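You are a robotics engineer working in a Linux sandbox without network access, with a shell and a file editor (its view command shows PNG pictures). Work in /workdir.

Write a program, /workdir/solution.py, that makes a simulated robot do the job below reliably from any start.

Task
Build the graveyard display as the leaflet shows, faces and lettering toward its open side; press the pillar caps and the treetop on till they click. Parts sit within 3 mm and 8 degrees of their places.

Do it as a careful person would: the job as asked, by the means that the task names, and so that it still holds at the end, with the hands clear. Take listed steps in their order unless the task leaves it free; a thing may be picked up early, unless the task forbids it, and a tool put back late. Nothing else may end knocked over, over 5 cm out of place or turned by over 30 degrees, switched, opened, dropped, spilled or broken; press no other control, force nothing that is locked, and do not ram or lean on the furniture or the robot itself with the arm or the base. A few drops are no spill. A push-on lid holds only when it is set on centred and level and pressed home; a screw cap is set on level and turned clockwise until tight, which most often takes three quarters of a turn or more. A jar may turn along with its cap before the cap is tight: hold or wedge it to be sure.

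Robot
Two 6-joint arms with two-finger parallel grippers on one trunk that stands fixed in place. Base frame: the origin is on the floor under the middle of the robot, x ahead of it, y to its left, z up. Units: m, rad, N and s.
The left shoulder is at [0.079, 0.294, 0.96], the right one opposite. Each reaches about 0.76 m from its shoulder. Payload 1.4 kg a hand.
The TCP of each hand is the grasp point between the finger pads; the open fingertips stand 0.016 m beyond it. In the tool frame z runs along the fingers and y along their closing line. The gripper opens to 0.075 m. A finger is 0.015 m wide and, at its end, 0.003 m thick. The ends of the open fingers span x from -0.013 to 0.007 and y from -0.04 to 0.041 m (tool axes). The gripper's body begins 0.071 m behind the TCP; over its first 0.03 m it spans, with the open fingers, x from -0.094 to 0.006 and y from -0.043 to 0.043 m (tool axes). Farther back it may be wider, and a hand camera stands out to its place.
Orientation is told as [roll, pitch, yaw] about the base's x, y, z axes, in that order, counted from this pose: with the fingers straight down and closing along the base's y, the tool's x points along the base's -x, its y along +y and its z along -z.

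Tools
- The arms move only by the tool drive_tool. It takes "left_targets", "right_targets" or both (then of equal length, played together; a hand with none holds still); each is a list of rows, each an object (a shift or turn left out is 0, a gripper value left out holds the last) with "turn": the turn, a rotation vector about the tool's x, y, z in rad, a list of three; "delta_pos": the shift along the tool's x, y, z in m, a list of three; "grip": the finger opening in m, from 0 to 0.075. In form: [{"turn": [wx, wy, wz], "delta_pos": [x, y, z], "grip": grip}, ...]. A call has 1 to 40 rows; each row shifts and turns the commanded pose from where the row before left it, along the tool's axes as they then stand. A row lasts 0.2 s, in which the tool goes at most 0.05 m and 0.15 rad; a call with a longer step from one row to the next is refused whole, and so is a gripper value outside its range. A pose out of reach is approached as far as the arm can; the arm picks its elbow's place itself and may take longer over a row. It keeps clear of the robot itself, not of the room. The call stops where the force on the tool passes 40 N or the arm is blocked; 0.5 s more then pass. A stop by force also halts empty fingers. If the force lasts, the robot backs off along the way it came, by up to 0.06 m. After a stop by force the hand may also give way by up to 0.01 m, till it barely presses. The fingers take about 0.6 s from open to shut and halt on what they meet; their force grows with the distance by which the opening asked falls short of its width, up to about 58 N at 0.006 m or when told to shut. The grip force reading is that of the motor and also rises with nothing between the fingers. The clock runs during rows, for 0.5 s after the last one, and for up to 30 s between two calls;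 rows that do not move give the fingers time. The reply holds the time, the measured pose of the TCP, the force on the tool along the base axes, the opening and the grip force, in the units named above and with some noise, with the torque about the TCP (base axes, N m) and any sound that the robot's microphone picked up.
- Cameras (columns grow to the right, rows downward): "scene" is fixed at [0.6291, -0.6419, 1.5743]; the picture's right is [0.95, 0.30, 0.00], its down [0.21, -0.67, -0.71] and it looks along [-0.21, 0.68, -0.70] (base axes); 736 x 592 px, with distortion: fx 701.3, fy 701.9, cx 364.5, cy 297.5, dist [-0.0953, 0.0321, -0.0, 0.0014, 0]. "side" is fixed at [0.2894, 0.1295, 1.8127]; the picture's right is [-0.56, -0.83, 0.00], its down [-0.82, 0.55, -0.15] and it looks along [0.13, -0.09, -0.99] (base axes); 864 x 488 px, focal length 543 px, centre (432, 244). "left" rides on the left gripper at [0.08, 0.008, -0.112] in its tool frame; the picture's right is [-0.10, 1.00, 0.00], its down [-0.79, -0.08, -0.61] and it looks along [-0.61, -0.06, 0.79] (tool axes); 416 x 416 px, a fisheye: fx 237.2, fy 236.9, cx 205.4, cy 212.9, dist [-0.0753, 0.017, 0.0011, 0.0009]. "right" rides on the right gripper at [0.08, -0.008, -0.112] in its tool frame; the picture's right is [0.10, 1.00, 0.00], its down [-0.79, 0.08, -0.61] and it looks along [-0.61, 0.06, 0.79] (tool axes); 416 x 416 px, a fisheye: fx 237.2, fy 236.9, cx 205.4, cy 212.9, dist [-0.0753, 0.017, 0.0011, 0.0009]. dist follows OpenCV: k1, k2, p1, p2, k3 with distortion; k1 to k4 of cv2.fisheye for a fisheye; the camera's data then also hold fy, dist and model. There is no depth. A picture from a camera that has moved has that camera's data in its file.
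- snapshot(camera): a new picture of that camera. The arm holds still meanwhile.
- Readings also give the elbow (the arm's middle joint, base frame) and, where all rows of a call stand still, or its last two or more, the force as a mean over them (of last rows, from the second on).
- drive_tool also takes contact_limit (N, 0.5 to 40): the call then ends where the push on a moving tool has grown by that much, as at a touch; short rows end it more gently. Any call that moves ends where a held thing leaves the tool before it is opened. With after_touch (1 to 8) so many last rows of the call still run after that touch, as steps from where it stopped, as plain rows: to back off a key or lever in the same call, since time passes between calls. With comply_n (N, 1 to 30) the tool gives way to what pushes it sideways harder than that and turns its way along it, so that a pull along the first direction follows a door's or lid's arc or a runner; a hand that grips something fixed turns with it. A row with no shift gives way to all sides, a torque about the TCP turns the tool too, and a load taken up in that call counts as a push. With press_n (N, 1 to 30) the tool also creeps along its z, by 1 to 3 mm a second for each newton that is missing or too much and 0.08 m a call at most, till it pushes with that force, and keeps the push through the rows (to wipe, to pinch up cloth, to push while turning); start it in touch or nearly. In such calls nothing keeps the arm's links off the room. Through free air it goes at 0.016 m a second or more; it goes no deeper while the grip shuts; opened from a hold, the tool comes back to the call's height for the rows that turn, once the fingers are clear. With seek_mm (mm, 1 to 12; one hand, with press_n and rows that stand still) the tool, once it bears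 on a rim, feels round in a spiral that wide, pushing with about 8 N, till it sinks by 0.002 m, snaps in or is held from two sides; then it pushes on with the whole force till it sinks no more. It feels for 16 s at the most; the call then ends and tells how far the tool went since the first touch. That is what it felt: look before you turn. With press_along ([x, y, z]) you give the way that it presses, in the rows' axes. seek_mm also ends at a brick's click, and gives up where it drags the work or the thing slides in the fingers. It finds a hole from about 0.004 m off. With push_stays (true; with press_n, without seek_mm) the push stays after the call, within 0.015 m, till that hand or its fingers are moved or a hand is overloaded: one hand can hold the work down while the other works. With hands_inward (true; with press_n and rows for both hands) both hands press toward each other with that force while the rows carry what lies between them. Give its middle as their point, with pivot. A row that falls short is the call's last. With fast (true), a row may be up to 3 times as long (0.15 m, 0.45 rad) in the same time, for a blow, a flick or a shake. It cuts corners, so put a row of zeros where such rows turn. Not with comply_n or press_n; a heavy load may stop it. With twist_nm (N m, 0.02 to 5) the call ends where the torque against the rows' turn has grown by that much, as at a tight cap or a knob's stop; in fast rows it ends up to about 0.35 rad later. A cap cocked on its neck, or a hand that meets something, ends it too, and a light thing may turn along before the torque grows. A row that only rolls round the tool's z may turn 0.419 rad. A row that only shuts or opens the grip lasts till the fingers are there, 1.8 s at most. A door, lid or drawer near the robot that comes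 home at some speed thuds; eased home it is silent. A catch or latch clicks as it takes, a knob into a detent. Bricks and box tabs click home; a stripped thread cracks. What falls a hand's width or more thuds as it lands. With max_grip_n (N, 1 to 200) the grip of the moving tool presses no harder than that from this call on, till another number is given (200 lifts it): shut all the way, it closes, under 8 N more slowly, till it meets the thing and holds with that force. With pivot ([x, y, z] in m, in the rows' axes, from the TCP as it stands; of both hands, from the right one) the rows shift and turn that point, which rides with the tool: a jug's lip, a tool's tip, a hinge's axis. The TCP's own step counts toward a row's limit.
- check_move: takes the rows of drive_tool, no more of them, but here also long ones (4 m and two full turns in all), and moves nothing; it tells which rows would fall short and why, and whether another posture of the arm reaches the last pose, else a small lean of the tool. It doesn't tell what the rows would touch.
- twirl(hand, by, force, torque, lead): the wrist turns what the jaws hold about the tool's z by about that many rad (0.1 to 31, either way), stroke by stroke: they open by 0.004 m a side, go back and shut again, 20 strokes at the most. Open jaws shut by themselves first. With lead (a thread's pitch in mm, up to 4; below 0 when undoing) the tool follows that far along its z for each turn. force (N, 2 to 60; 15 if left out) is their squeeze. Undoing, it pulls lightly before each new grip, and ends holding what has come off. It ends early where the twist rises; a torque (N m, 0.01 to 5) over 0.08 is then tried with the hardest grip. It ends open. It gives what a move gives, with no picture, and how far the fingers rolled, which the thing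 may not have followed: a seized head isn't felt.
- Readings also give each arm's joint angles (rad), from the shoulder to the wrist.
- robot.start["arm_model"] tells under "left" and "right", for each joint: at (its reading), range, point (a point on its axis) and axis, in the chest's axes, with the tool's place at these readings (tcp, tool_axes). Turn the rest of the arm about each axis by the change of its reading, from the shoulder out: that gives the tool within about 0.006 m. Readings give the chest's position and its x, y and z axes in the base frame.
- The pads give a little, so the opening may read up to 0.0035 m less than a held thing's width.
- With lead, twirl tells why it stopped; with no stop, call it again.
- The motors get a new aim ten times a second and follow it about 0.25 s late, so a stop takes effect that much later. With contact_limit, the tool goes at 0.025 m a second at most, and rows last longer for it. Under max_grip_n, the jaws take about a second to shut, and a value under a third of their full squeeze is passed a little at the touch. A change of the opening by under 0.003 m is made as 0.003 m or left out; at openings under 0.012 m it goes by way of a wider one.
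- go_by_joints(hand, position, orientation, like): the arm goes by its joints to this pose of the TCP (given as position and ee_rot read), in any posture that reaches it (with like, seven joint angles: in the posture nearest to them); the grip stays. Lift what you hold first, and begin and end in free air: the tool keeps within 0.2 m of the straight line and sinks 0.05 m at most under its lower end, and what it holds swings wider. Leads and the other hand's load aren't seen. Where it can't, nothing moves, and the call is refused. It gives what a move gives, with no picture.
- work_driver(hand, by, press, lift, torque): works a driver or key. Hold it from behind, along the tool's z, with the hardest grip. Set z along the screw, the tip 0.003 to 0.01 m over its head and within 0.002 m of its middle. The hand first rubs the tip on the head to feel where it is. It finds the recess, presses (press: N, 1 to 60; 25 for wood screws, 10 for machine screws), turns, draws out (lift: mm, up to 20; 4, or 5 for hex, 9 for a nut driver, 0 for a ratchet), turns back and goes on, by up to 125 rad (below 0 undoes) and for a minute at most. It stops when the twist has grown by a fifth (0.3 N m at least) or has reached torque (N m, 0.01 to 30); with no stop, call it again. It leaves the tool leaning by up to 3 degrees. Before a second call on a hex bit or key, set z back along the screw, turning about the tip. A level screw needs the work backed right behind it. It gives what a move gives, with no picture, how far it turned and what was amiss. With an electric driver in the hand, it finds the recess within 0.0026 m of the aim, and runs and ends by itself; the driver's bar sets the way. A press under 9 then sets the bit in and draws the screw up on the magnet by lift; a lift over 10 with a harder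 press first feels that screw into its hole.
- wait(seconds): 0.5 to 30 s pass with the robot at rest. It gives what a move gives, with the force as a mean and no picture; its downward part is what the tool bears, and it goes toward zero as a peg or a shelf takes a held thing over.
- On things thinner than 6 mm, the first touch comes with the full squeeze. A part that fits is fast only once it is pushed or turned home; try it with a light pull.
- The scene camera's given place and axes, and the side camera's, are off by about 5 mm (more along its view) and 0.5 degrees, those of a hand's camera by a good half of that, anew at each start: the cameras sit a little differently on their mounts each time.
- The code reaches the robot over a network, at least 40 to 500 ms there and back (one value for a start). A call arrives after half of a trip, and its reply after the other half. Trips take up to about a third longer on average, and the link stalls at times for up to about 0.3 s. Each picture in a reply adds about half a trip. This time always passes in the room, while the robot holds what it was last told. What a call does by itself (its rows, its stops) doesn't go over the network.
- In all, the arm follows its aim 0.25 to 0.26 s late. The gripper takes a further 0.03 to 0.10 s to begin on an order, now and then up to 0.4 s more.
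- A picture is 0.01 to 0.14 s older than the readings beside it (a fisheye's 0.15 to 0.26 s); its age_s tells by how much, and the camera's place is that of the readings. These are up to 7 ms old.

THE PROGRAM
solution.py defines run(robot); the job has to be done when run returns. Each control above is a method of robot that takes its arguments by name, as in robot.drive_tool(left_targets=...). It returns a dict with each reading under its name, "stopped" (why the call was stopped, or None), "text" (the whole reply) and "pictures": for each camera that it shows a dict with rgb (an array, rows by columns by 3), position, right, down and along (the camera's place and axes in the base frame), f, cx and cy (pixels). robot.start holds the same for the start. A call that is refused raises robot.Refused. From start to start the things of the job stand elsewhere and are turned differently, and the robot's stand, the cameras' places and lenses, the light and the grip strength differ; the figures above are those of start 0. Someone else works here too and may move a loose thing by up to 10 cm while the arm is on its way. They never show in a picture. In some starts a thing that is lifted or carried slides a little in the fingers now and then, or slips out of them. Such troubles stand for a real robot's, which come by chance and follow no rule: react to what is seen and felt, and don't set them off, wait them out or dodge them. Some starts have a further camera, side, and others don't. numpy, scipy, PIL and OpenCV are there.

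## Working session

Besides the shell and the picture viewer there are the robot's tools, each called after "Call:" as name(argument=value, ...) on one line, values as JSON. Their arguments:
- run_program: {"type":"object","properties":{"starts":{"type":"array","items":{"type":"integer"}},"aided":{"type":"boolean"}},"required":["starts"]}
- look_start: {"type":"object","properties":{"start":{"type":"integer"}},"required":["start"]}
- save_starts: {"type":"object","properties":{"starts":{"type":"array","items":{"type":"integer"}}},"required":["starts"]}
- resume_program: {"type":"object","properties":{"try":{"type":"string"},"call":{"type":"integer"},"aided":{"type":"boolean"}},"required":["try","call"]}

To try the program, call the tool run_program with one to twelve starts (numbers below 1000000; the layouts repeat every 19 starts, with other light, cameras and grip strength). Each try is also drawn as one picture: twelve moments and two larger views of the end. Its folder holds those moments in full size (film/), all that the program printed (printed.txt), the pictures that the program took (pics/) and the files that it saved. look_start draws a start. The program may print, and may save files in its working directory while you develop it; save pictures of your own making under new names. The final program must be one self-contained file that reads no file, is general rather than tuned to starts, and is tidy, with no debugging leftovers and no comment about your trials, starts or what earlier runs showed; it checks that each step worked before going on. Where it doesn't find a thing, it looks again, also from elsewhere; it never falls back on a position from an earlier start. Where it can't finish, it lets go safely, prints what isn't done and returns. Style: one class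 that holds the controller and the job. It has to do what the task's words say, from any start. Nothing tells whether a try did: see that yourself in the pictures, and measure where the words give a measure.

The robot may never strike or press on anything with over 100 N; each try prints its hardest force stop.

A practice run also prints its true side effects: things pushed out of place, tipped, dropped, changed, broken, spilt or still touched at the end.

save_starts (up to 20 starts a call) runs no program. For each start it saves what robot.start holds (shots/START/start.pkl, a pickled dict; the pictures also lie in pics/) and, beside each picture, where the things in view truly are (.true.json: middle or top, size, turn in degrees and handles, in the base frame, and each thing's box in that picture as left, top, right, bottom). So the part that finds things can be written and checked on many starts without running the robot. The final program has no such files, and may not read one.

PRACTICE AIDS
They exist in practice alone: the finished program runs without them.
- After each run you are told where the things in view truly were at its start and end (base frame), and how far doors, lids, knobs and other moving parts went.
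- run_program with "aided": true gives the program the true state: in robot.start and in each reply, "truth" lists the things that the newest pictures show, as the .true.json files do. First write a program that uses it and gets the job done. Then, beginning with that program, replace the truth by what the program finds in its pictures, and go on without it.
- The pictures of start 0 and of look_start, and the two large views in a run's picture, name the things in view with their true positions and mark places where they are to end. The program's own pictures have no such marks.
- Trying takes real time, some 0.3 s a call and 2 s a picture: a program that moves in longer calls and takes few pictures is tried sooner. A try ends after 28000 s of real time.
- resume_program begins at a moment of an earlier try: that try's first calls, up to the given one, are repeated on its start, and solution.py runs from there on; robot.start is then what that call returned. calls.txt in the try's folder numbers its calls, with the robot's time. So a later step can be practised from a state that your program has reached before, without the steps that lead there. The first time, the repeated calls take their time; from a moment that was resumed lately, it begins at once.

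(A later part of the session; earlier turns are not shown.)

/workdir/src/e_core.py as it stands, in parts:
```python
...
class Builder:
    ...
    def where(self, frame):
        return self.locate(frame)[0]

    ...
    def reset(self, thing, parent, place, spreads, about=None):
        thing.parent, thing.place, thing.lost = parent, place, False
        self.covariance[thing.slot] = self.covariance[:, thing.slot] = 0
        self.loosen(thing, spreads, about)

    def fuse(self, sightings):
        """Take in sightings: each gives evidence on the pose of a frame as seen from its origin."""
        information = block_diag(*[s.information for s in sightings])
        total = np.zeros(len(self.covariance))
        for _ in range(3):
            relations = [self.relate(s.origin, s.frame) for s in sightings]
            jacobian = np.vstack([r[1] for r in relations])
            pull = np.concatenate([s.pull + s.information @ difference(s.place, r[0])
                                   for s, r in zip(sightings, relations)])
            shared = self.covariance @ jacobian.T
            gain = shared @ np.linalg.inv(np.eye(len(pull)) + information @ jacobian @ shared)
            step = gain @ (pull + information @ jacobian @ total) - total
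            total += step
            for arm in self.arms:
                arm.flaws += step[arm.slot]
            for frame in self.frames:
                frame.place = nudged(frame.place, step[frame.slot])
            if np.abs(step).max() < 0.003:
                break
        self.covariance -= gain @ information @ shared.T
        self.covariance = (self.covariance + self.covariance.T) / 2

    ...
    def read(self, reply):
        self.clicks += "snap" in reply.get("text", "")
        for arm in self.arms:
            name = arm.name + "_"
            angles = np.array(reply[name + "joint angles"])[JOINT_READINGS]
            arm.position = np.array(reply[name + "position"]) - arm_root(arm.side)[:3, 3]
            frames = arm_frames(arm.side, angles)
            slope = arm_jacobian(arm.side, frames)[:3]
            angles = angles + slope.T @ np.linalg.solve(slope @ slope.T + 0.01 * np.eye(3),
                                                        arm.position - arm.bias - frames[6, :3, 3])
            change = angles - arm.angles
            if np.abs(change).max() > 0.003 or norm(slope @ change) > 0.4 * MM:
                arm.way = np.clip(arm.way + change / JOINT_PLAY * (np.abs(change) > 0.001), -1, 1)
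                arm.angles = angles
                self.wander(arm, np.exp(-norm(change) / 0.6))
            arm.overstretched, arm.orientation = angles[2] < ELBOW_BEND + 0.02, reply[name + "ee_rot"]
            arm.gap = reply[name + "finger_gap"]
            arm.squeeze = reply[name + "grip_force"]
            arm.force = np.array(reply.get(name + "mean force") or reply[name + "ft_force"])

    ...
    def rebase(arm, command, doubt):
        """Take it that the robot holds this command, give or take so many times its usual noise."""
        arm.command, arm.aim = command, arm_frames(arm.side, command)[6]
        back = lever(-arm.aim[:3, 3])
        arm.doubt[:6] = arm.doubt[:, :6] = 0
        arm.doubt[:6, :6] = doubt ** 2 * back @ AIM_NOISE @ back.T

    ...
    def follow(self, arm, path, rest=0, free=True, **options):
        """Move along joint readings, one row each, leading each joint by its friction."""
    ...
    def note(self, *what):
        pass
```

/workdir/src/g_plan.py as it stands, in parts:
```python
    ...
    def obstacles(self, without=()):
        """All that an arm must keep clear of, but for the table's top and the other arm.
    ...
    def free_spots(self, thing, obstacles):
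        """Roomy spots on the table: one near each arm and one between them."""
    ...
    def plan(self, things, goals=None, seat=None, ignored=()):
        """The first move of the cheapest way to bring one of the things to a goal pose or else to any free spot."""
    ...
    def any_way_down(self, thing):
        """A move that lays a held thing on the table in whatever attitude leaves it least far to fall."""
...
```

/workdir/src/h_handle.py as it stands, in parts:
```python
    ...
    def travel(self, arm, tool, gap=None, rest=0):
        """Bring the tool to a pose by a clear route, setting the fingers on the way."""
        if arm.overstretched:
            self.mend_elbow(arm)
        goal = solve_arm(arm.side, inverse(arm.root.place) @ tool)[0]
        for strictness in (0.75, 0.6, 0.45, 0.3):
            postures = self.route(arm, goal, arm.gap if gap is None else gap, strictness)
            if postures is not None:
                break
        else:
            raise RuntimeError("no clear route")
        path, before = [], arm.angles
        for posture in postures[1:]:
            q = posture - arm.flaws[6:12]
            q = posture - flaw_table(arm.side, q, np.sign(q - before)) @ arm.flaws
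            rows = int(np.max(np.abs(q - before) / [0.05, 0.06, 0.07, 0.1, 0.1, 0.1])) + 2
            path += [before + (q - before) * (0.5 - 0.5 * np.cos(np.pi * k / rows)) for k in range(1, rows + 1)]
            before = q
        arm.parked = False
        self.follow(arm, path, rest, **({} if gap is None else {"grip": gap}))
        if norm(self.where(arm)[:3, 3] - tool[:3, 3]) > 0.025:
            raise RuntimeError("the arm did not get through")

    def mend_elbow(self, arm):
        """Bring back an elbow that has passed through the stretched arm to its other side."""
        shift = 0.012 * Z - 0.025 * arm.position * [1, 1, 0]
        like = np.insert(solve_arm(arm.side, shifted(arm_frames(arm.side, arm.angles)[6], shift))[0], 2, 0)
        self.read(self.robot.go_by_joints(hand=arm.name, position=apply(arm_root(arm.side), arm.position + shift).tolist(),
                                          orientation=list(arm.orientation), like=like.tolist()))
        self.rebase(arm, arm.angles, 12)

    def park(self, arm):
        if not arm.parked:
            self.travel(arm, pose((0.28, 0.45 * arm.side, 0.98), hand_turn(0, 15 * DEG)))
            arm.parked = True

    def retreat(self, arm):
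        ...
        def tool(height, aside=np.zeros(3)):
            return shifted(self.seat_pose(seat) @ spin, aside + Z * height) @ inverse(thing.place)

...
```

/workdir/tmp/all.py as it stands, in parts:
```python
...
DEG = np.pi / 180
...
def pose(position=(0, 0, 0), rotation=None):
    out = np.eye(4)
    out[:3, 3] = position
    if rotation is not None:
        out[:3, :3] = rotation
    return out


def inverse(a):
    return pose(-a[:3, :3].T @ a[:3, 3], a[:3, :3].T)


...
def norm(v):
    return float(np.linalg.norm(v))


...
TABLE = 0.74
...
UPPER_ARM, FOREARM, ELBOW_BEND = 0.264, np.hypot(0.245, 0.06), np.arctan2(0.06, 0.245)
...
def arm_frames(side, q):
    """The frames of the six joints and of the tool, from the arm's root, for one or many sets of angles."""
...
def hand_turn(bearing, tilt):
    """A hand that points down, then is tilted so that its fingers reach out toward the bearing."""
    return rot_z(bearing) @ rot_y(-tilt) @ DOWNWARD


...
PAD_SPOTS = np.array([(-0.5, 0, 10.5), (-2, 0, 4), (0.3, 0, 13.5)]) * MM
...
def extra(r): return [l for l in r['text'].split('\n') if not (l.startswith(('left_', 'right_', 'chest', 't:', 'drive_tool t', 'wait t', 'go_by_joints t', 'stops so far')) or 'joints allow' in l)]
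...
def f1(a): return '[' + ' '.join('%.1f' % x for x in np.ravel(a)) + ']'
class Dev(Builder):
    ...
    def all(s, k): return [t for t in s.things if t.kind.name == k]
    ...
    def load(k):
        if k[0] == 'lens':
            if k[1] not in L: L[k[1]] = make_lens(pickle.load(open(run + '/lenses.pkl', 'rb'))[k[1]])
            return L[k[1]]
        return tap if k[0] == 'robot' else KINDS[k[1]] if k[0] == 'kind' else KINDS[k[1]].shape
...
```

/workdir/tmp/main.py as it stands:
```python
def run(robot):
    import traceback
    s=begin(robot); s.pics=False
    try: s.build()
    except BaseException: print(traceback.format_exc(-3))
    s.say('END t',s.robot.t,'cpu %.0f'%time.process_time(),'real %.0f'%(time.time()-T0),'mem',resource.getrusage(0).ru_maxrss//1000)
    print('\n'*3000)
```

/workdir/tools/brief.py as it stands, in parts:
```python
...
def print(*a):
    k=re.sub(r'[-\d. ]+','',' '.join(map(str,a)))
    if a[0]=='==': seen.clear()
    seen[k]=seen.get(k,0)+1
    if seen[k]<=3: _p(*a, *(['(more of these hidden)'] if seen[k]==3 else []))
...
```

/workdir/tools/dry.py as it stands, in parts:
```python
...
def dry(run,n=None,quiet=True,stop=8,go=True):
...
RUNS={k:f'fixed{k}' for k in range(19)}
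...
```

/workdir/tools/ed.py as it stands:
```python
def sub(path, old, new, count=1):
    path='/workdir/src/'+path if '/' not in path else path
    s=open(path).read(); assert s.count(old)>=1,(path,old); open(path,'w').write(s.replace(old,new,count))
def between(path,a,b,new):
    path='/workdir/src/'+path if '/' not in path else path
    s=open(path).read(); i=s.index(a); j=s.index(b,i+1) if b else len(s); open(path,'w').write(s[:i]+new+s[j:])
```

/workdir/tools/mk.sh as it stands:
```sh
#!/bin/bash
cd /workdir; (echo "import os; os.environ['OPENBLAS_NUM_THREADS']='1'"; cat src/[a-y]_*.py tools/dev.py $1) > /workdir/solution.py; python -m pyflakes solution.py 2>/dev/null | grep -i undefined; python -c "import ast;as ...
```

Call:
resume_program(try="074_start370", call=416)

```text
start 370: the program ran to its end; ended at 921 s after 8 calls; force stops 0; side effects: yard pillar is still touched; picture: runs/082_start370/film.png
truly, at the start (base frame, m): display plinth middle [0.615, 0.004, 0.753], turned -85.0 degrees; stone pillar middle [0.442, 0.208, 0.772], turned 154.0 degrees; stone pillar middle [0.534, 0.183, 0.772], turned 24.0 degrees; stone pillar middle [0.804, 0.235, 0.772], turned 28.0 degrees; stone pillar middle [0.491, 0.225, 0.772], turned -103.0 degrees; fence panel middle [0.685, 0.205, 0.766], turned -90.0 degrees; fence panel middle [0.647, 0.205, 0.766], turned -90.0 degrees; fence panel middle [0.609, 0.205, 0.766], turned -90.0 degrees; headstone middle [0.492, 0.065, 0.767], turned -175.0 degrees; stone cross middle [0.65, -0.191, 0.773], turned -90.0 degrees; tree trunk middle [0.65, -0.245, 0.78], turned -90.0 degrees; moss mound middle [0.531, -0.196, 0.753], turned -41.0 degrees; orange model pumpkin middle [0.438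, -0.261, 0.755], turned -95.0 degrees; yellow model pumpkin middle [0.439, -0.032, 0.752], turned -13.0 degrees; model ghost middle [0.493, -0.012, 0.76], turned 170.0 degrees; tiny doll middle [0.569, -0.251, 0.762], turned -30.0 degrees
truly, at the end (base frame, m): display plinth middle [0.486, 0.01, 0.753], turned -84.0 degrees; stone pillar middle [0.546, 0.085, 0.776], turned -174.0 degrees; stone pillar middle [0.411, 0.07, 0.776], turned 7.0 degrees; stone pillar middle [0.664, 0.27, 1.217], turned 39.0 degrees; stone pillar middle [0.561, -0.05, 0.776], turned -83.0 degrees; fence panel middle [0.685, 0.205, 0.766], turned -90.0 degrees; fence panel middle [0.647, 0.205, 0.766], turned -90.0 degrees; fence panel middle [0.609, 0.205, 0.766], turned -90.0 degrees; headstone middle [0.525, 0.01, 0.771], turned -83.0 degrees; stone cross middle [0.529, -0.028, 0.773], turned -84.0 degrees; tree trunk middle [0.518, 0.05, 0.779], turned -53.0 degrees; moss mound middle [0.491, 0.006, 0.757], turned 97.0 degrees; orange model pumpkin middle [0.485, -0.031, 0.771], turned 108.0 degrees; yellow model pumpkin middle [0.44, 0.041, 0.768], turned 158.0 degrees; model ghost middle [0.48, 0.048, 0.776], turned -84.0 degrees; tiny doll middle [0.439, -0.002, 0.778], turned -83.0 degrees
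up 0.15 0.071 1.312 0.065 0.415 1.529 -0.346 [728.6 -44.0 80.4]
2   ! None ['left hand out of reach, approached as far as the arm can: row 4 (row 4: joint 3 at its end (1 is at the shoulder); short by 0.019 m and 0.0 rad)']
   down 0.071 1.397 0.037 0.343 1.529 -0.346 [740.5 -45.0 48.8]
up 0.25 0.073 1.161 0.091 0.549 1.531 -0.346 [699.7 -42.6 143.6]
4   ! None ['left hand out of reach, approached as far as the arm can: row 4 (row 4: joint 3 at its end (1 is at the shoulder); short by 0.022 m and 0.0 rad)']
   down 0.074 1.276 0.028 0.489 1.532 -0.346 [717.6 -44.4 106.1]
up 0.25 0.074 1.030 0.059 0.702 1.532 -0.346 [660.3 -40.4 209.8]
6   ! None ['left hand out of reach, approached as far as the arm can: row 2 (row 2: joint 3 at its end (1 is at the shoulder); short by 0.021 m and 0.0 rad)']
   down 0.073 1.133 0.028 0.622 1.532 -0.344 [685.3 -42.0 173.5]
up 0.35 0.078 0.798 0.059 0.944 1.534 -0.344 [578.8 -36.3 294.8]
8   ! None ['left hand out of reach, approached as far as the arm can: row 2 (row 2: joint 3 at its end (1 is at the shoulder); short by 0.02 m and 0.0 rad)']
   down 0.076 0.841 0.045 0.895 1.534 -0.344 [594.4 -36.7 286.6]
```

```bash
cd /workdir; cat > tmp/e50.py <<'E'
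def run(robot):
    import traceback
    robot.start["pictures"]=pickle.load(open("/workdir/shots/368/start.pkl","rb"))["pictures"]; s=Dev(robot); s.pics=False
    arm=s.arms[0]
    def tell(w): print(w, ' '.join('%.3f'%x for x in arm.angles), f1(arm.position*1e3))
    def go(o,d,n,rest=0):
        fr=arm_frames(arm.side, arm.angles); out=fr[3,:3,3]-fr[1,:3,3]; out/=norm(out)
        r=robot.drive_tool(left_targets=[{'delta_pos':(fr[6,:3,:3].T@(out*o-Z*d)).tolist()}]*n+[{}]*rest); s.read(r); tell('out %g down %g x%d'%(o,d,n)); print('      ',[e[60:200] for e in extra(r)], r['t'])
    try:
        go(0,-.02,4)
        go(.01,0,4); go(.01,0,4); go(.03,0,3)
        go(.01,.01,4); go(.01,.02,3); go(-.004,.01,3)
    except BaseException: print(traceback.format_exc(-1))
E
tools/mk.sh tmp/e50.py
```

```text
(no output)
```

Call:
resume_program(try="074_start370", call=416)

```text
start 370: the program ran to its end; ended at 914 s after 7 calls; force stops 0; side effects: yard pillar is still touched; picture: runs/083_start370/film.png
truly, at the start (base frame, m): display plinth middle [0.615, 0.004, 0.753], turned -85.0 degrees; stone pillar middle [0.442, 0.208, 0.772], turned 154.0 degrees; stone pillar middle [0.534, 0.183, 0.772], turned 24.0 degrees; stone pillar middle [0.804, 0.235, 0.772], turned 28.0 degrees; stone pillar middle [0.491, 0.225, 0.772], turned -103.0 degrees; fence panel middle [0.685, 0.205, 0.766], turned -90.0 degrees; fence panel middle [0.647, 0.205, 0.766], turned -90.0 degrees; fence panel middle [0.609, 0.205, 0.766], turned -90.0 degrees; headstone middle [0.492, 0.065, 0.767], turned -175.0 degrees; stone cross middle [0.65, -0.191, 0.773], turned -90.0 degrees; tree trunk middle [0.65, -0.245, 0.78], turned -90.0 degrees; moss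 mound middle [0.531, -0.196, 0.753], turned -41.0 degrees; orange model pumpkin middle [0.438, -0.261, 0.755], turned -95.0 degrees; yellow model pumpkin middle [0.439, -0.032, 0.752], turned -13.0 degrees; model ghost middle [0.493, -0.012, 0.76], turned 170.0 degrees; tiny doll middle [0.569, -0.251, 0.762], turned -30.0 degrees
truly, at the end (base frame, m): display plinth middle [0.486, 0.01, 0.753], turned -84.0 degrees; stone pillar middle [0.546, 0.085, 0.776], turned -174.0 degrees; stone pillar middle [0.411, 0.07, 0.776], turned 7.0 degrees; stone pillar middle [0.814, 0.268, 0.952], turned 39.0 degrees; stone pillar middle [0.561, -0.05, 0.776], turned -83.0 degrees; fence panel middle [0.685, 0.205, 0.766], turned -90.0 degrees; fence panel middle [0.647, 0.205, 0.766], turned -90.0 degrees; fence panel middle [0.609, 0.205, 0.766], turned -90.0 degrees; headstone middle [0.525, 0.01, 0.771], turned -83.0 degrees; stone cross middle [0.529, -0.028, 0.773], turned -84.0 degrees; tree trunk middle [0.518, 0.05, 0.779], turned -53.0 degrees; moss mound middle [0.491, 0.006, 0.757], turned 97.0 degrees; orange model pumpkin middle [0.485, -0.031, 0.771], turned 108.0 degrees; yellow model pumpkin middle [0.44, 0.041, 0.768], turned 158.0 degrees; model ghost middle [0.48, 0.048, 0.776], turned -84.0 degrees; tiny doll middle [0.439, -0.002, 0.778], turned -83.0 degrees
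out 0 down -0.02 x4 0.066 1.364 0.183 0.258 1.524 -0.346 [745.4 -42.4 23.8]
       ['w 2 (row 2: the arm is stretched; short by 0.02 m and 0.0 rad)'] 907.9
out 0.01 down 0 x4 0.066 1.364 0.183 0.258 1.524 -0.346 [745.4 -42.5 23.5]
       ['w 1 (row 1: the arm is stretched; short by 0.009 m and 0.0 rad)'] 908.8
out 0.01 down 0 x4 0.066 1.364 0.183 0.258 1.524 -0.346 [745.4 -42.5 23.5]
       ['w 1 (row 1: the arm is stretched; short by 0.01 m and 0.0 rad)'] 909.7
out 0.03 down 0 x3 0.066 1.364 0.183 0.258 1.524 -0.346 [745.4 -42.6 23.6]
       ['w 1 (row 1: the arm is stretched; short by 0.031 m and 0.0 rad)'] 910.6
out 0.01 down 0.01 x4 0.067 1.351 0.220 0.237 1.524 -0.346 [745.9 -42.8 21.1]
       ['w 1 (row 1: the arm is stretched; short by 0.012 m and 0.0 rad)'] 911.5
out 0.01 down 0.02 x3 0.067 1.349 0.226 0.231 1.524 -0.346 [746.2 -42.8 20.7]
       ['w 1 (row 1: the arm is stretched; short by 0.016 m and 0.0 rad)'] 912.4
out -0.004 down 0.01 x3 0.067 1.443 0.028 0.325 1.527 -0.344 [744.1 -42.3 23.6]
       [] 913.6
```

```bash
cd /workdir; python - <<'E'
s=open('tmp/e50.py').read()
a=s.index("        go(0,-.02,4)"); b=s.index("    except BaseException")
s=s[:a]+'''        go(-.002,-.02,4)
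        for k in range(4): go(.01,.02,1)
        for k in range(3): go(.02,.04,1)
        for k in range(2): go(.004,.04,1)
        for k in range(3): go(.0,.01,1)
        go(-.002,.01,3)
'''+s[b:]
s=s.replace("print('      ',[e[60:200] for e in extra(r)], r['t'])","")
open('tmp/e50.py','w').write(s)
E
tools/mk.sh tmp/e50.py
```

```text
(no output)
```

Call:
resume_program(try="074_start370", call=416)

```text
start 370: the program ran to its end; ended at 921 s after 14 calls; force stops 0; side effects: yard pillar is still touched; picture: runs/084_start370/film.png
truly, at the start (base frame, m): display plinth middle [0.615, 0.004, 0.753], turned -85.0 degrees; stone pillar middle [0.442, 0.208, 0.772], turned 154.0 degrees; stone pillar middle [0.534, 0.183, 0.772], turned 24.0 degrees; stone pillar middle [0.804, 0.235, 0.772], turned 28.0 degrees; stone pillar middle [0.491, 0.225, 0.772], turned -103.0 degrees; fence panel middle [0.685, 0.205, 0.766], turned -90.0 degrees; fence panel middle [0.647, 0.205, 0.766], turned -90.0 degrees; fence panel middle [0.609, 0.205, 0.766], turned -90.0 degrees; headstone middle [0.492, 0.065, 0.767], turned -175.0 degrees; stone cross middle [0.65, -0.191, 0.773], turned -90.0 degrees; tree trunk middle [0.65, -0.245, 0.78], turned -90.0 degrees; moss mound middle [0.531, -0.196, 0.753], turned -41.0 degrees; orange model pumpkin middle [0.438, -0.261, 0.755], turned -95.0 degrees; yellow model pumpkin middle [0.439, -0.032, 0.752], turned -13.0 degrees; model ghost middle [0.493, -0.012, 0.76], turned 170.0 degrees; tiny doll middle [0.569, -0.251, 0.762], turned -30.0 degrees
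truly, at the end (base frame, m): display plinth middle [0.486, 0.01, 0.753], turned -84.0 degrees; stone pillar middle [0.546, 0.085, 0.776], turned -174.0 degrees; stone pillar middle [0.411, 0.07, 0.776], turned 7.0 degrees; stone pillar middle [0.824, 0.265, 0.806], turned 40.0 degrees; stone pillar middle [0.561, -0.05, 0.776], turned -83.0 degrees; fence panel middle [0.685, 0.205, 0.766], turned -90.0 degrees; fence panel middle [0.647, 0.205, 0.766], turned -90.0 degrees; fence panel middle [0.609, 0.205, 0.766], turned -90.0 degrees; headstone middle [0.525, 0.01, 0.771], turned -83.0 degrees; stone cross middle [0.529, -0.028, 0.773], turned -84.0 degrees; tree trunk middle [0.518, 0.05, 0.779], turned -53.0 degrees; moss mound middle [0.491, 0.006, 0.757], turned 97.0 degrees; orange model pumpkin middle [0.485, -0.031, 0.771], turned 108.0 degrees; yellow model pumpkin middle [0.44, 0.041, 0.768], turned 158.0 degrees; model ghost middle [0.48, 0.048, 0.776], turned -84.0 degrees; tiny doll middle [0.439, -0.002, 0.778], turned -83.0 degrees
out -0.002 down -0.02 x4 0.067 1.300 0.196 0.287 1.525 -0.346 [739.8 -42.5 57.4]
out 0.01 down 0.02 x1 0.067 1.299 0.216 0.276 1.524 -0.346 [740.4 -42.5 51.3]
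out 0.01 down 0.02 x1 0.068 1.296 0.223 0.248 1.525 -0.346 [742.6 -43.1 56.7]
out 0.01 down 0.02 x1 0.068 1.303 0.229 0.226 1.525 -0.346 [744.7 -43.8 53.8]
out 0.01 down 0.02 x1 0.068 1.306 0.232 0.219 1.525 -0.346 [745.5 -43.7 51.5]
out 0.02 down 0.04 x1 0.068 1.325 0.234 0.201 1.525 -0.346 [748.0 -43.8 41.2]
out 0.02 down 0.04 x1 0.069 1.332 0.234 0.193 1.525 -0.346 [748.7 -44.1 38.0]
out 0.02 down 0.04 x1 0.069 1.339 0.234 0.185 1.525 -0.346 [749.8 -44.3 34.9]
out 0.004 down 0.04 x1 0.072 1.350 0.443 -0.005 1.534 -0.344 [754.6 -45.4 -30.3]
out 0.004 down 0.04 x1 0.072 1.429 0.387 -0.063 1.534 -0.346 [761.7 -46.0 -48.2]
out 0 down 0.01 x1 0.072 1.439 0.407 -0.091 1.534 -0.346 [761.5 -46.0 -59.1]
out 0 down 0.01 x1 0.072 1.457 0.405 -0.106 1.534 -0.346 [761.9 -45.9 -68.2]
out 0 down 0.01 x1 0.069 1.463 0.464 -0.157 1.532 -0.346 [759.7 -44.3 -88.9]
out -0.002 down 0.01 x3 0.072 1.467 0.582 -0.272 1.534 -0.346 [753.6 -45.4 -121.9]
```

```bash
cd /workdir; PYTHONPATH=tools python - <<'E'
from ed import *
between('src/h_handle.py','    def mend_elbow(self, arm):','    def park(self, arm):','''    def mend_elbow(self, arm):
        """Bring back an elbow that has passed through the stretched arm: raise the arm, draw it straight and let the hand down."""
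        rise = 2 * max(TABLE + 0.28 - self.where(arm)[2, 3], 0)
        self.follow(arm, np.linspace(arm.angles, arm.angles + [0, -rise, 0, rise, 0, 0], 10)[1:], free=False)
        for out, down in [(0.02, 0.02)] * 5 + [(0.003, 0.04)]:
            frames = arm_frames(arm.side, arm.angles)
            along = frames[3, :3, 3] - frames[1, :3, 3]
            shift = frames[6, :3, :3].T @ (out * along / norm(along) - down * Z)
            self.read(self.robot.drive_tool(**{arm.name + "_targets": [{"delta_pos": shift.tolist()}]}))
            self.note("mend", arm.angles * 1e3, arm.position * 1e3)
        self.rebase(arm, arm.angles, 12)

''')
sub('src/h_handle.py','''        if arm.overstretched:
            self.mend_elbow(arm)
''','''        for _ in range(3):
            if arm.overstretched:
                self.mend_elbow(arm)
''')
sub('src/e_core.py','''            arm.overstretched, arm.orientation = angles[2] < ELBOW_BEND + 0.02, reply[name + "ee_rot"]
''','''            arm.overstretched = angles[2] < ELBOW_BEND + 0.01
''')
E
cat > tmp/e50.py <<'E'
def run(robot):
    import traceback
    robot.start["pictures"]=pickle.load(open("/workdir/shots/368/start.pkl","rb"))["pictures"]; s=Dev(robot); s.pics=False
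    arm=s.arms[0]
    try:
        s.park(arm); print('parked', arm.angles.round(3), arm.gap)
    except BaseException: print(traceback.format_exc(-1))
E
tools/mk.sh tmp/e50.py
```

```text
(no output)
```

Call:
resume_program(try="074_start370", call=416)

```text
start 370: the program ran to its end; ended at 920 s after 8 calls; force stops 0; side effects: yard pillar is still touched; picture: runs/085_start370/film.png
truly, at the start (base frame, m): display plinth middle [0.615, 0.004, 0.753], turned -85.0 degrees; stone pillar middle [0.442, 0.208, 0.772], turned 154.0 degrees; stone pillar middle [0.534, 0.183, 0.772], turned 24.0 degrees; stone pillar middle [0.804, 0.235, 0.772], turned 28.0 degrees; stone pillar middle [0.491, 0.225, 0.772], turned -103.0 degrees; fence panel middle [0.685, 0.205, 0.766], turned -90.0 degrees; fence panel middle [0.647, 0.205, 0.766], turned -90.0 degrees; fence panel middle [0.609, 0.205, 0.766], turned -90.0 degrees; headstone middle [0.492, 0.065, 0.767], turned -175.0 degrees; stone cross middle [0.65, -0.191, 0.773], turned -90.0 degrees; tree trunk middle [0.65, -0.245, 0.78], turned -90.0 degrees; moss mound middle [0.531, -0.196, 0.753], turned -41.0 degrees; orange model pumpkin middle [0.438, -0.261, 0.755], turned -95.0 degrees; yellow model pumpkin middle [0.439, -0.032, 0.752], turned -13.0 degrees; model ghost middle [0.493, -0.012, 0.76], turned 170.0 degrees; tiny doll middle [0.569, -0.251, 0.762], turned -30.0 degrees
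truly, at the end (base frame, m): display plinth middle [0.486, 0.01, 0.753], turned -84.0 degrees; stone pillar middle [0.546, 0.085, 0.776], turned -174.0 degrees; stone pillar middle [0.411, 0.07, 0.776], turned 7.0 degrees; stone pillar middle [0.265, 0.447, 0.953], turned 66.0 degrees; stone pillar middle [0.561, -0.05, 0.776], turned -83.0 degrees; fence panel middle [0.685, 0.205, 0.766], turned -90.0 degrees; fence panel middle [0.647, 0.205, 0.766], turned -90.0 degrees; fence panel middle [0.609, 0.205, 0.766], turned -90.0 degrees; headstone middle [0.525, 0.01, 0.771], turned -83.0 degrees; stone cross middle [0.529, -0.028, 0.773], turned -84.0 degrees; tree trunk middle [0.518, 0.05, 0.779], turned -53.0 degrees; moss mound middle [0.491, 0.006, 0.757], turned 97.0 degrees; orange model pumpkin middle [0.485, -0.031, 0.771], turned 108.0 degrees; yellow model pumpkin middle [0.44, 0.041, 0.768], turned 158.0 degrees; model ghost middle [0.48, 0.048, 0.776], turned -84.0 degrees; tiny doll middle [0.439, -0.002, 0.778], turned -83.0 degrees
2   mend [70.5 1263.8 204.2 318.7 1531.9 -345.9] [734.3 -43.4 72.6]
3   mend [71.1 1264.8 204.1 319.5 1532.2 -346.0] [734.3 -43.8 71.7]
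4   mend [71.2 1263.3 210.8 312.3 1532.2 -346.0] [734.8 -43.9 71.3]
5   mend [71.2 1258.3 225.9 301.5 1532.3 -346.0] [735.2 -43.9 70.3]
6   mend [71.1 1258.7 229.3 297.8 1532.2 -346.1] [735.7 -43.9 69.3]
7   mend [72.4 1158.7 595.1 40.2 1533.9 -346.0] [738.1 -44.7 26.5]
parked [-0.62 -0.11  1.93  1.07  1.4  -0.59] 0.0245
```

Call:
resume_program(try="074_start370", call=419)

```text
start 370: the program ran to its end; ended at 956 s after 15 calls; force stops 0; side effects: yard pillar is still touched; picture: runs/086_start370/film.png
truly, at the start (base frame, m): display plinth middle [0.615, 0.004, 0.753], turned -85.0 degrees; stone pillar middle [0.442, 0.208, 0.772], turned 154.0 degrees; stone pillar middle [0.534, 0.183, 0.772], turned 24.0 degrees; stone pillar middle [0.804, 0.235, 0.772], turned 28.0 degrees; stone pillar middle [0.491, 0.225, 0.772], turned -103.0 degrees; fence panel middle [0.685, 0.205, 0.766], turned -90.0 degrees; fence panel middle [0.647, 0.205, 0.766], turned -90.0 degrees; fence panel middle [0.609, 0.205, 0.766], turned -90.0 degrees; headstone middle [0.492, 0.065, 0.767], turned -175.0 degrees; stone cross middle [0.65, -0.191, 0.773], turned -90.0 degrees; tree trunk middle [0.65, -0.245, 0.78], turned -90.0 degrees; moss mound middle [0.531, -0.196, 0.753], turned -41.0 degrees; orange model pumpkin middle [0.438, -0.261, 0.755], turned -95.0 degrees; yellow model pumpkin middle [0.439, -0.032, 0.752], turned -13.0 degrees; model ghost middle [0.493, -0.012, 0.76], turned 170.0 degrees; tiny doll middle [0.569, -0.251, 0.762], turned -30.0 degrees
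truly, at the end (base frame, m): display plinth middle [0.486, 0.01, 0.753], turned -84.0 degrees; stone pillar middle [0.546, 0.085, 0.776], turned -174.0 degrees; stone pillar middle [0.411, 0.07, 0.776], turned 7.0 degrees; stone pillar middle [0.263, 0.448, 0.95], turned 68.0 degrees; stone pillar middle [0.561, -0.05, 0.776], turned -83.0 degrees; fence panel middle [0.685, 0.205, 0.766], turned -90.0 degrees; fence panel middle [0.647, 0.205, 0.766], turned -90.0 degrees; fence panel middle [0.609, 0.205, 0.766], turned -90.0 degrees; headstone middle [0.525, 0.01, 0.771], turned -83.0 degrees; stone cross middle [0.529, -0.028, 0.773], turned -84.0 degrees; tree trunk middle [0.518, 0.05, 0.779], turned -53.0 degrees; moss mound middle [0.491, 0.006, 0.757], turned 97.0 degrees; orange model pumpkin middle [0.485, -0.031, 0.771], turned 108.0 degrees; yellow model pumpkin middle [0.44, 0.041, 0.768], turned 158.0 degrees; model ghost middle [0.48, 0.048, 0.776], turned -84.0 degrees; tiny doll middle [0.439, -0.002, 0.778], turned -83.0 degrees
2   mend [599.1 1132.3 164.1 939.9 1397.9 -266.9] [519.7 -375.7 54.7]
3   mend [600.0 1131.2 178.3 934.5 1398.0 -267.0] [519.5 -376.2 50.8]
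4   mend [599.7 1132.7 184.6 928.5 1398.1 -267.1] [520.3 -376.5 48.5]
5   mend [600.2 1130.8 195.6 919.5 1397.9 -266.9] [520.7 -377.2 46.9]
6   mend [598.4 1129.5 209.5 908.5 1396.2 -267.0] [522.1 -377.1 44.1]
7   mend [599.3 1247.9 49.2 944.6 1396.1 -267.0] [528.1 -381.9 25.4]
9   mend [600.8 1186.5 65.2 952.2 1399.7 -266.9] [524.0 -379.6 56.6]
10   mend [599.2 1149.1 199.2 882.4 1398.0 -269.0] [527.3 -380.8 40.0]
11   mend [599.9 1145.2 215.4 867.7 1398.0 -269.0] [528.1 -381.9 38.6]
12   mend [599.7 1146.2 225.2 858.1 1398.0 -268.9] [529.0 -382.4 35.7]
13   mend [599.8 1148.7 229.3 851.9 1398.1 -269.0] [529.8 -383.0 33.5]
14   mend [599.2 1007.3 636.9 561.8 1398.0 -269.0] [535.3 -386.3 6.4]
parked [-0.61 -0.08  1.92  1.08  1.42 -0.59] 0.0241
```

```bash
cd /workdir; sed -i 's/\[(0.02, 0.02)\] \* 5 + /[(0.02, 0.02)] * 7 + /' src/h_handle.py; sed -i 's/    for t in s.things: t.sized = getattr(t, .sized., True)/&\n    for a in s.arms: a.overstretched = False/' tools/dev.py; nproc; (for g in "0 1 2 3 4" "5 6 7 8" "9 10 11 12 13" "14 15 16 17 18"; do python tools/dry.py $g > "tmp/dry_${g%% *}.txt" 2>&1 & done; wait); cat tmp/dry_0.txt tmp/dry_5.txt tmp/dry_9.txt tmp/dry_14.txt | grep -v "^/work" | grep -v "graveyard display is built" | cut -c1-220
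```

```text
2
fixed0 moves 22 drags 1 cpu 29 {} [('doll', 5), ('treetop', 10)]
fixed1 moves 20 drags 0 cpu 29 {} [('yellow pumpkin', 5), ('mound', 4), ('treetop', 10)]
fixed2 moves 25 drags 0 cpu 40 {} [('headstone', 15), ('headstone', 7), ('back right cap', 13), ('front right cap', 12), ('front right cap', 7), ('treetop', 9), ('treetop', 5)]
fixed3 moves 22 drags 0 cpu 34 {} [('mound', 6), ('back right cap', 5), ('treetop', 8)]
fixed4 moves 21 drags 1 cpu 21 {} [('mound', 5), ('treetop', 11), ('treetop', 5)]
fixed5 moves 26 drags 1 cpu 39 {} [('headstone', 4), ('doll', 6), ('back right cap', 4), ('treetop', 12)]
fixed6 moves 26 drags 1 cpu 36 {} [('mound', 9), ('mound', 4), ('headstone', 11), ('ghost', 9), ('front right pillar', 4), ('treetop', 9), ('treetop', 5)]
fixed7 moves 29 drags 1 cpu 62 {} [('cross', 10), ('trunk', 11), ('left fence', 6), ('right fence', 6), ('back right cap', 5), ('treetop', 16), ('treetop', 9), ('treetop', 5)]
fixed8 moves 24 drags 1 cpu 27 {} [('treetop', 24), ('treetop', 5)]
Setback: no way to move the pillar.
fixed9 moves 28 drags 1 cpu 44 {'no way to move the pillar:pillar': 1} [('headstone', 5), ('front right pillar', 18), ('left fence', 8), ('right fence', 5), ('back right cap', 10), ('back right cap', 5), ('treetop', 10)]
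fixed10 moves 25 drags 1 cpu 27 {} [('doll', 4), ('back fence', 5), ('left fence', 8), ('right fence', 4), ('treetop', 9), ('treetop', 6)]
fixed11 moves 24 drags 1 cpu 30 {} [('mound', 6), ('treetop', 11)]
fixed12 moves 23 drags 0 cpu 32 {} [('mound', 4), ('front right cap', 5), ('treetop', 10), ('treetop', 5)]
fixed13 moves 23 drags 0 cpu 48 {} [('mound', 8), ('front right cap', 5), ('treetop', 15), ('treetop', 9)]
fixed14 moves 24 drags 1 cpu 32 {} [('yellow pumpkin', 4), ('mound', 6), ('left fence', 8), ('right fence', 4), ('back right cap', 5), ('front right cap', 7), ('treetop', 10)]
fixed15 moves 23 drags 1 cpu 18 {} [('yellow pumpkin', 8), ('right fence', 6), ('front left cap', 9), ('front right cap', 5), ('treetop', 5)]
fixed16 moves 24 drags 1 cpu 25 {} [('front right cap', 7), ('treetop', 6)]
fixed17 moves 25 drags 1 cpu 29 {} [('ghost', 5), ('front right cap', 7), ('treetop', 9), ('treetop', 5)]
fixed18 moves 22 drags 1 cpu 29 {} [('treetop', 8)]
```

```bash
cd /workdir; cat > tmp/t303.py <<'E'
exec(open('/workdir/tools/dry.py').read().split("if __name__")[0])
for k in (7,9,1):
    s=dry(RUNS[k],go=False); t=s.all('fence')[0]; arm=s.arms[0]
    for x in s.parts:
        if x.kind.name not in ('fence','cap','treetop'): x.lost=True
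    for tilt,z in ((12,.039),(45,.031),(-10,.002)):
        held=pose((0,0,z),hand_turn(0,tilt*DEG))@pose(-PAD_SPOTS[0])
        s.reset(t,arm,inverse(held),(1.5,.25,2.5,.7,4,.7),PAD_SPOTS[0]); arm.held=t; arm.pinch=PAD_SPOTS[0]; arm.gap=.003; s.busy=t
        t0=time.time(); spots=s.free_spots(t,s.obstacles([t])); m=s.plan([t]); d=s.any_way_down(t)
        print(k,tilt,z,len(spots),'plan',m and (round(float(m.cost),1),m.seat and m.seat.name),'down',d and (round(float(d.cost),1),f1((d.tool@inverse(d.held))[2]*[1,1,1,1e3])),'%.0fs'%(time.time()-t0))
E
python tmp/t303.py; cat tmp/e40.py
```

```text
7 12 0.039 3 plan (0.4, 'slot 1') down (2.0, '[0.0 0.9 0.5 741.9]') 0s
7 45 0.031 3 plan (1.0, 'slot 1') down (2.5, '[-0.0 -0.9 0.4 744.6]') 0s
7 -10 0.002 3 plan None down (4.3, '[-0.0 0.9 0.4 751.5]') 0s
9 12 0.039 2 plan None down (2.1, '[-0.0 -0.9 0.5 742.8]') 0s
9 45 0.031 2 plan None down (2.3, '[-0.0 0.9 0.5 742.3]') 0s
9 -10 0.002 2 plan None down (3.9, '[0.2 -0.8 0.5 751.3]') 0s
1 12 0.039 3 plan (0.4, 'slot 1') down (2.0, '[-0.0 -0.9 0.5 742.2]') 0s
1 45 0.031 3 plan (1.1, 'slot 1') down (2.7, '[-0.1 -0.9 0.5 744.7]') 0s
1 -10 0.002 3 plan None down (3.7, '[0.0 -0.9 0.5 751.3]') 1s

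class Dropper(Dev):
    pics=False
    def travel(s, arm, tool, gap=None, rest=0):
        t=arm.held
        if t and s.todo.get(t.kind.name,0)>0 and s.rng.random()<.75:
            s.todo[t.kind.name]-=1; s.dropping=True
        Dev.travel(s,arm,tool,gap,rest)
    dropping=False
    def follow(s, arm, path, rest=0, free=True, **o):
        if s.dropping:
            s.dropping=False; k=int(s.rng.integers(3,max(len(path),4)+1)); t=arm.held
            if k>6: Dev.follow(s,arm,path[:k-6],0,False)
            arm.held=None
            Dev.follow(s,arm,path[max(k-6,0):k],2,False,grip=min(arm.gap+.01,.075))
            arm.held=t
            s.say('TROUBLE dropped on purpose',t.kind.name,f1(s.where(t)[:3,3]*1e3))
            s.set_grip(arm,0) if False else None
            s.drop(arm)
        return Dev.follow(s,arm,path,rest,free,**o)
    def blame(s,t):
        Dev.blame(s,t)
        if t.failures>9: raise KeyboardInterrupt
def run(robot):
    import traceback
    pickle.dump({c: robot.start['pictures'][c] for c in ('left', 'right')}, open('lenses.pkl', 'wb'))
    s=Dropper(robot); s.rng=np.random.default_rng(int(abs(robot.start['left_position'][0]*1e4+robot.start['right_position'][1]*3e4+robot.start['left_ft_force'][0]*10)))
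    s.todo={k:1 for k in PICK(s.rng)}; print('TODO',s.todo)
    try: s.build()
    except BaseException: print(traceback.format_exc(-3))
    s.say('END t',s.robot.t,'cpu %.0f'%time.process_time(),'real %.0f'%(time.time()-T0),'mem',resource.getrusage(0).ru_maxrss//1000)
    print('\n'*3000)
def PICK(r):
    return list(r.choice(['yellow pumpkin','orange pumpkin','mound'],2,False))+list(r.choice(['cross','headstone','doll','ghost','trunk'],2,False))+['cap']+list(r.choice(['pillar','treetop','fence'],1))
```

```bash
cd /workdir; rm -rf tmp/src_087; cp -r src tmp/src_087; tools/mk.sh tmp/main.py
```

```text
(no output)
```

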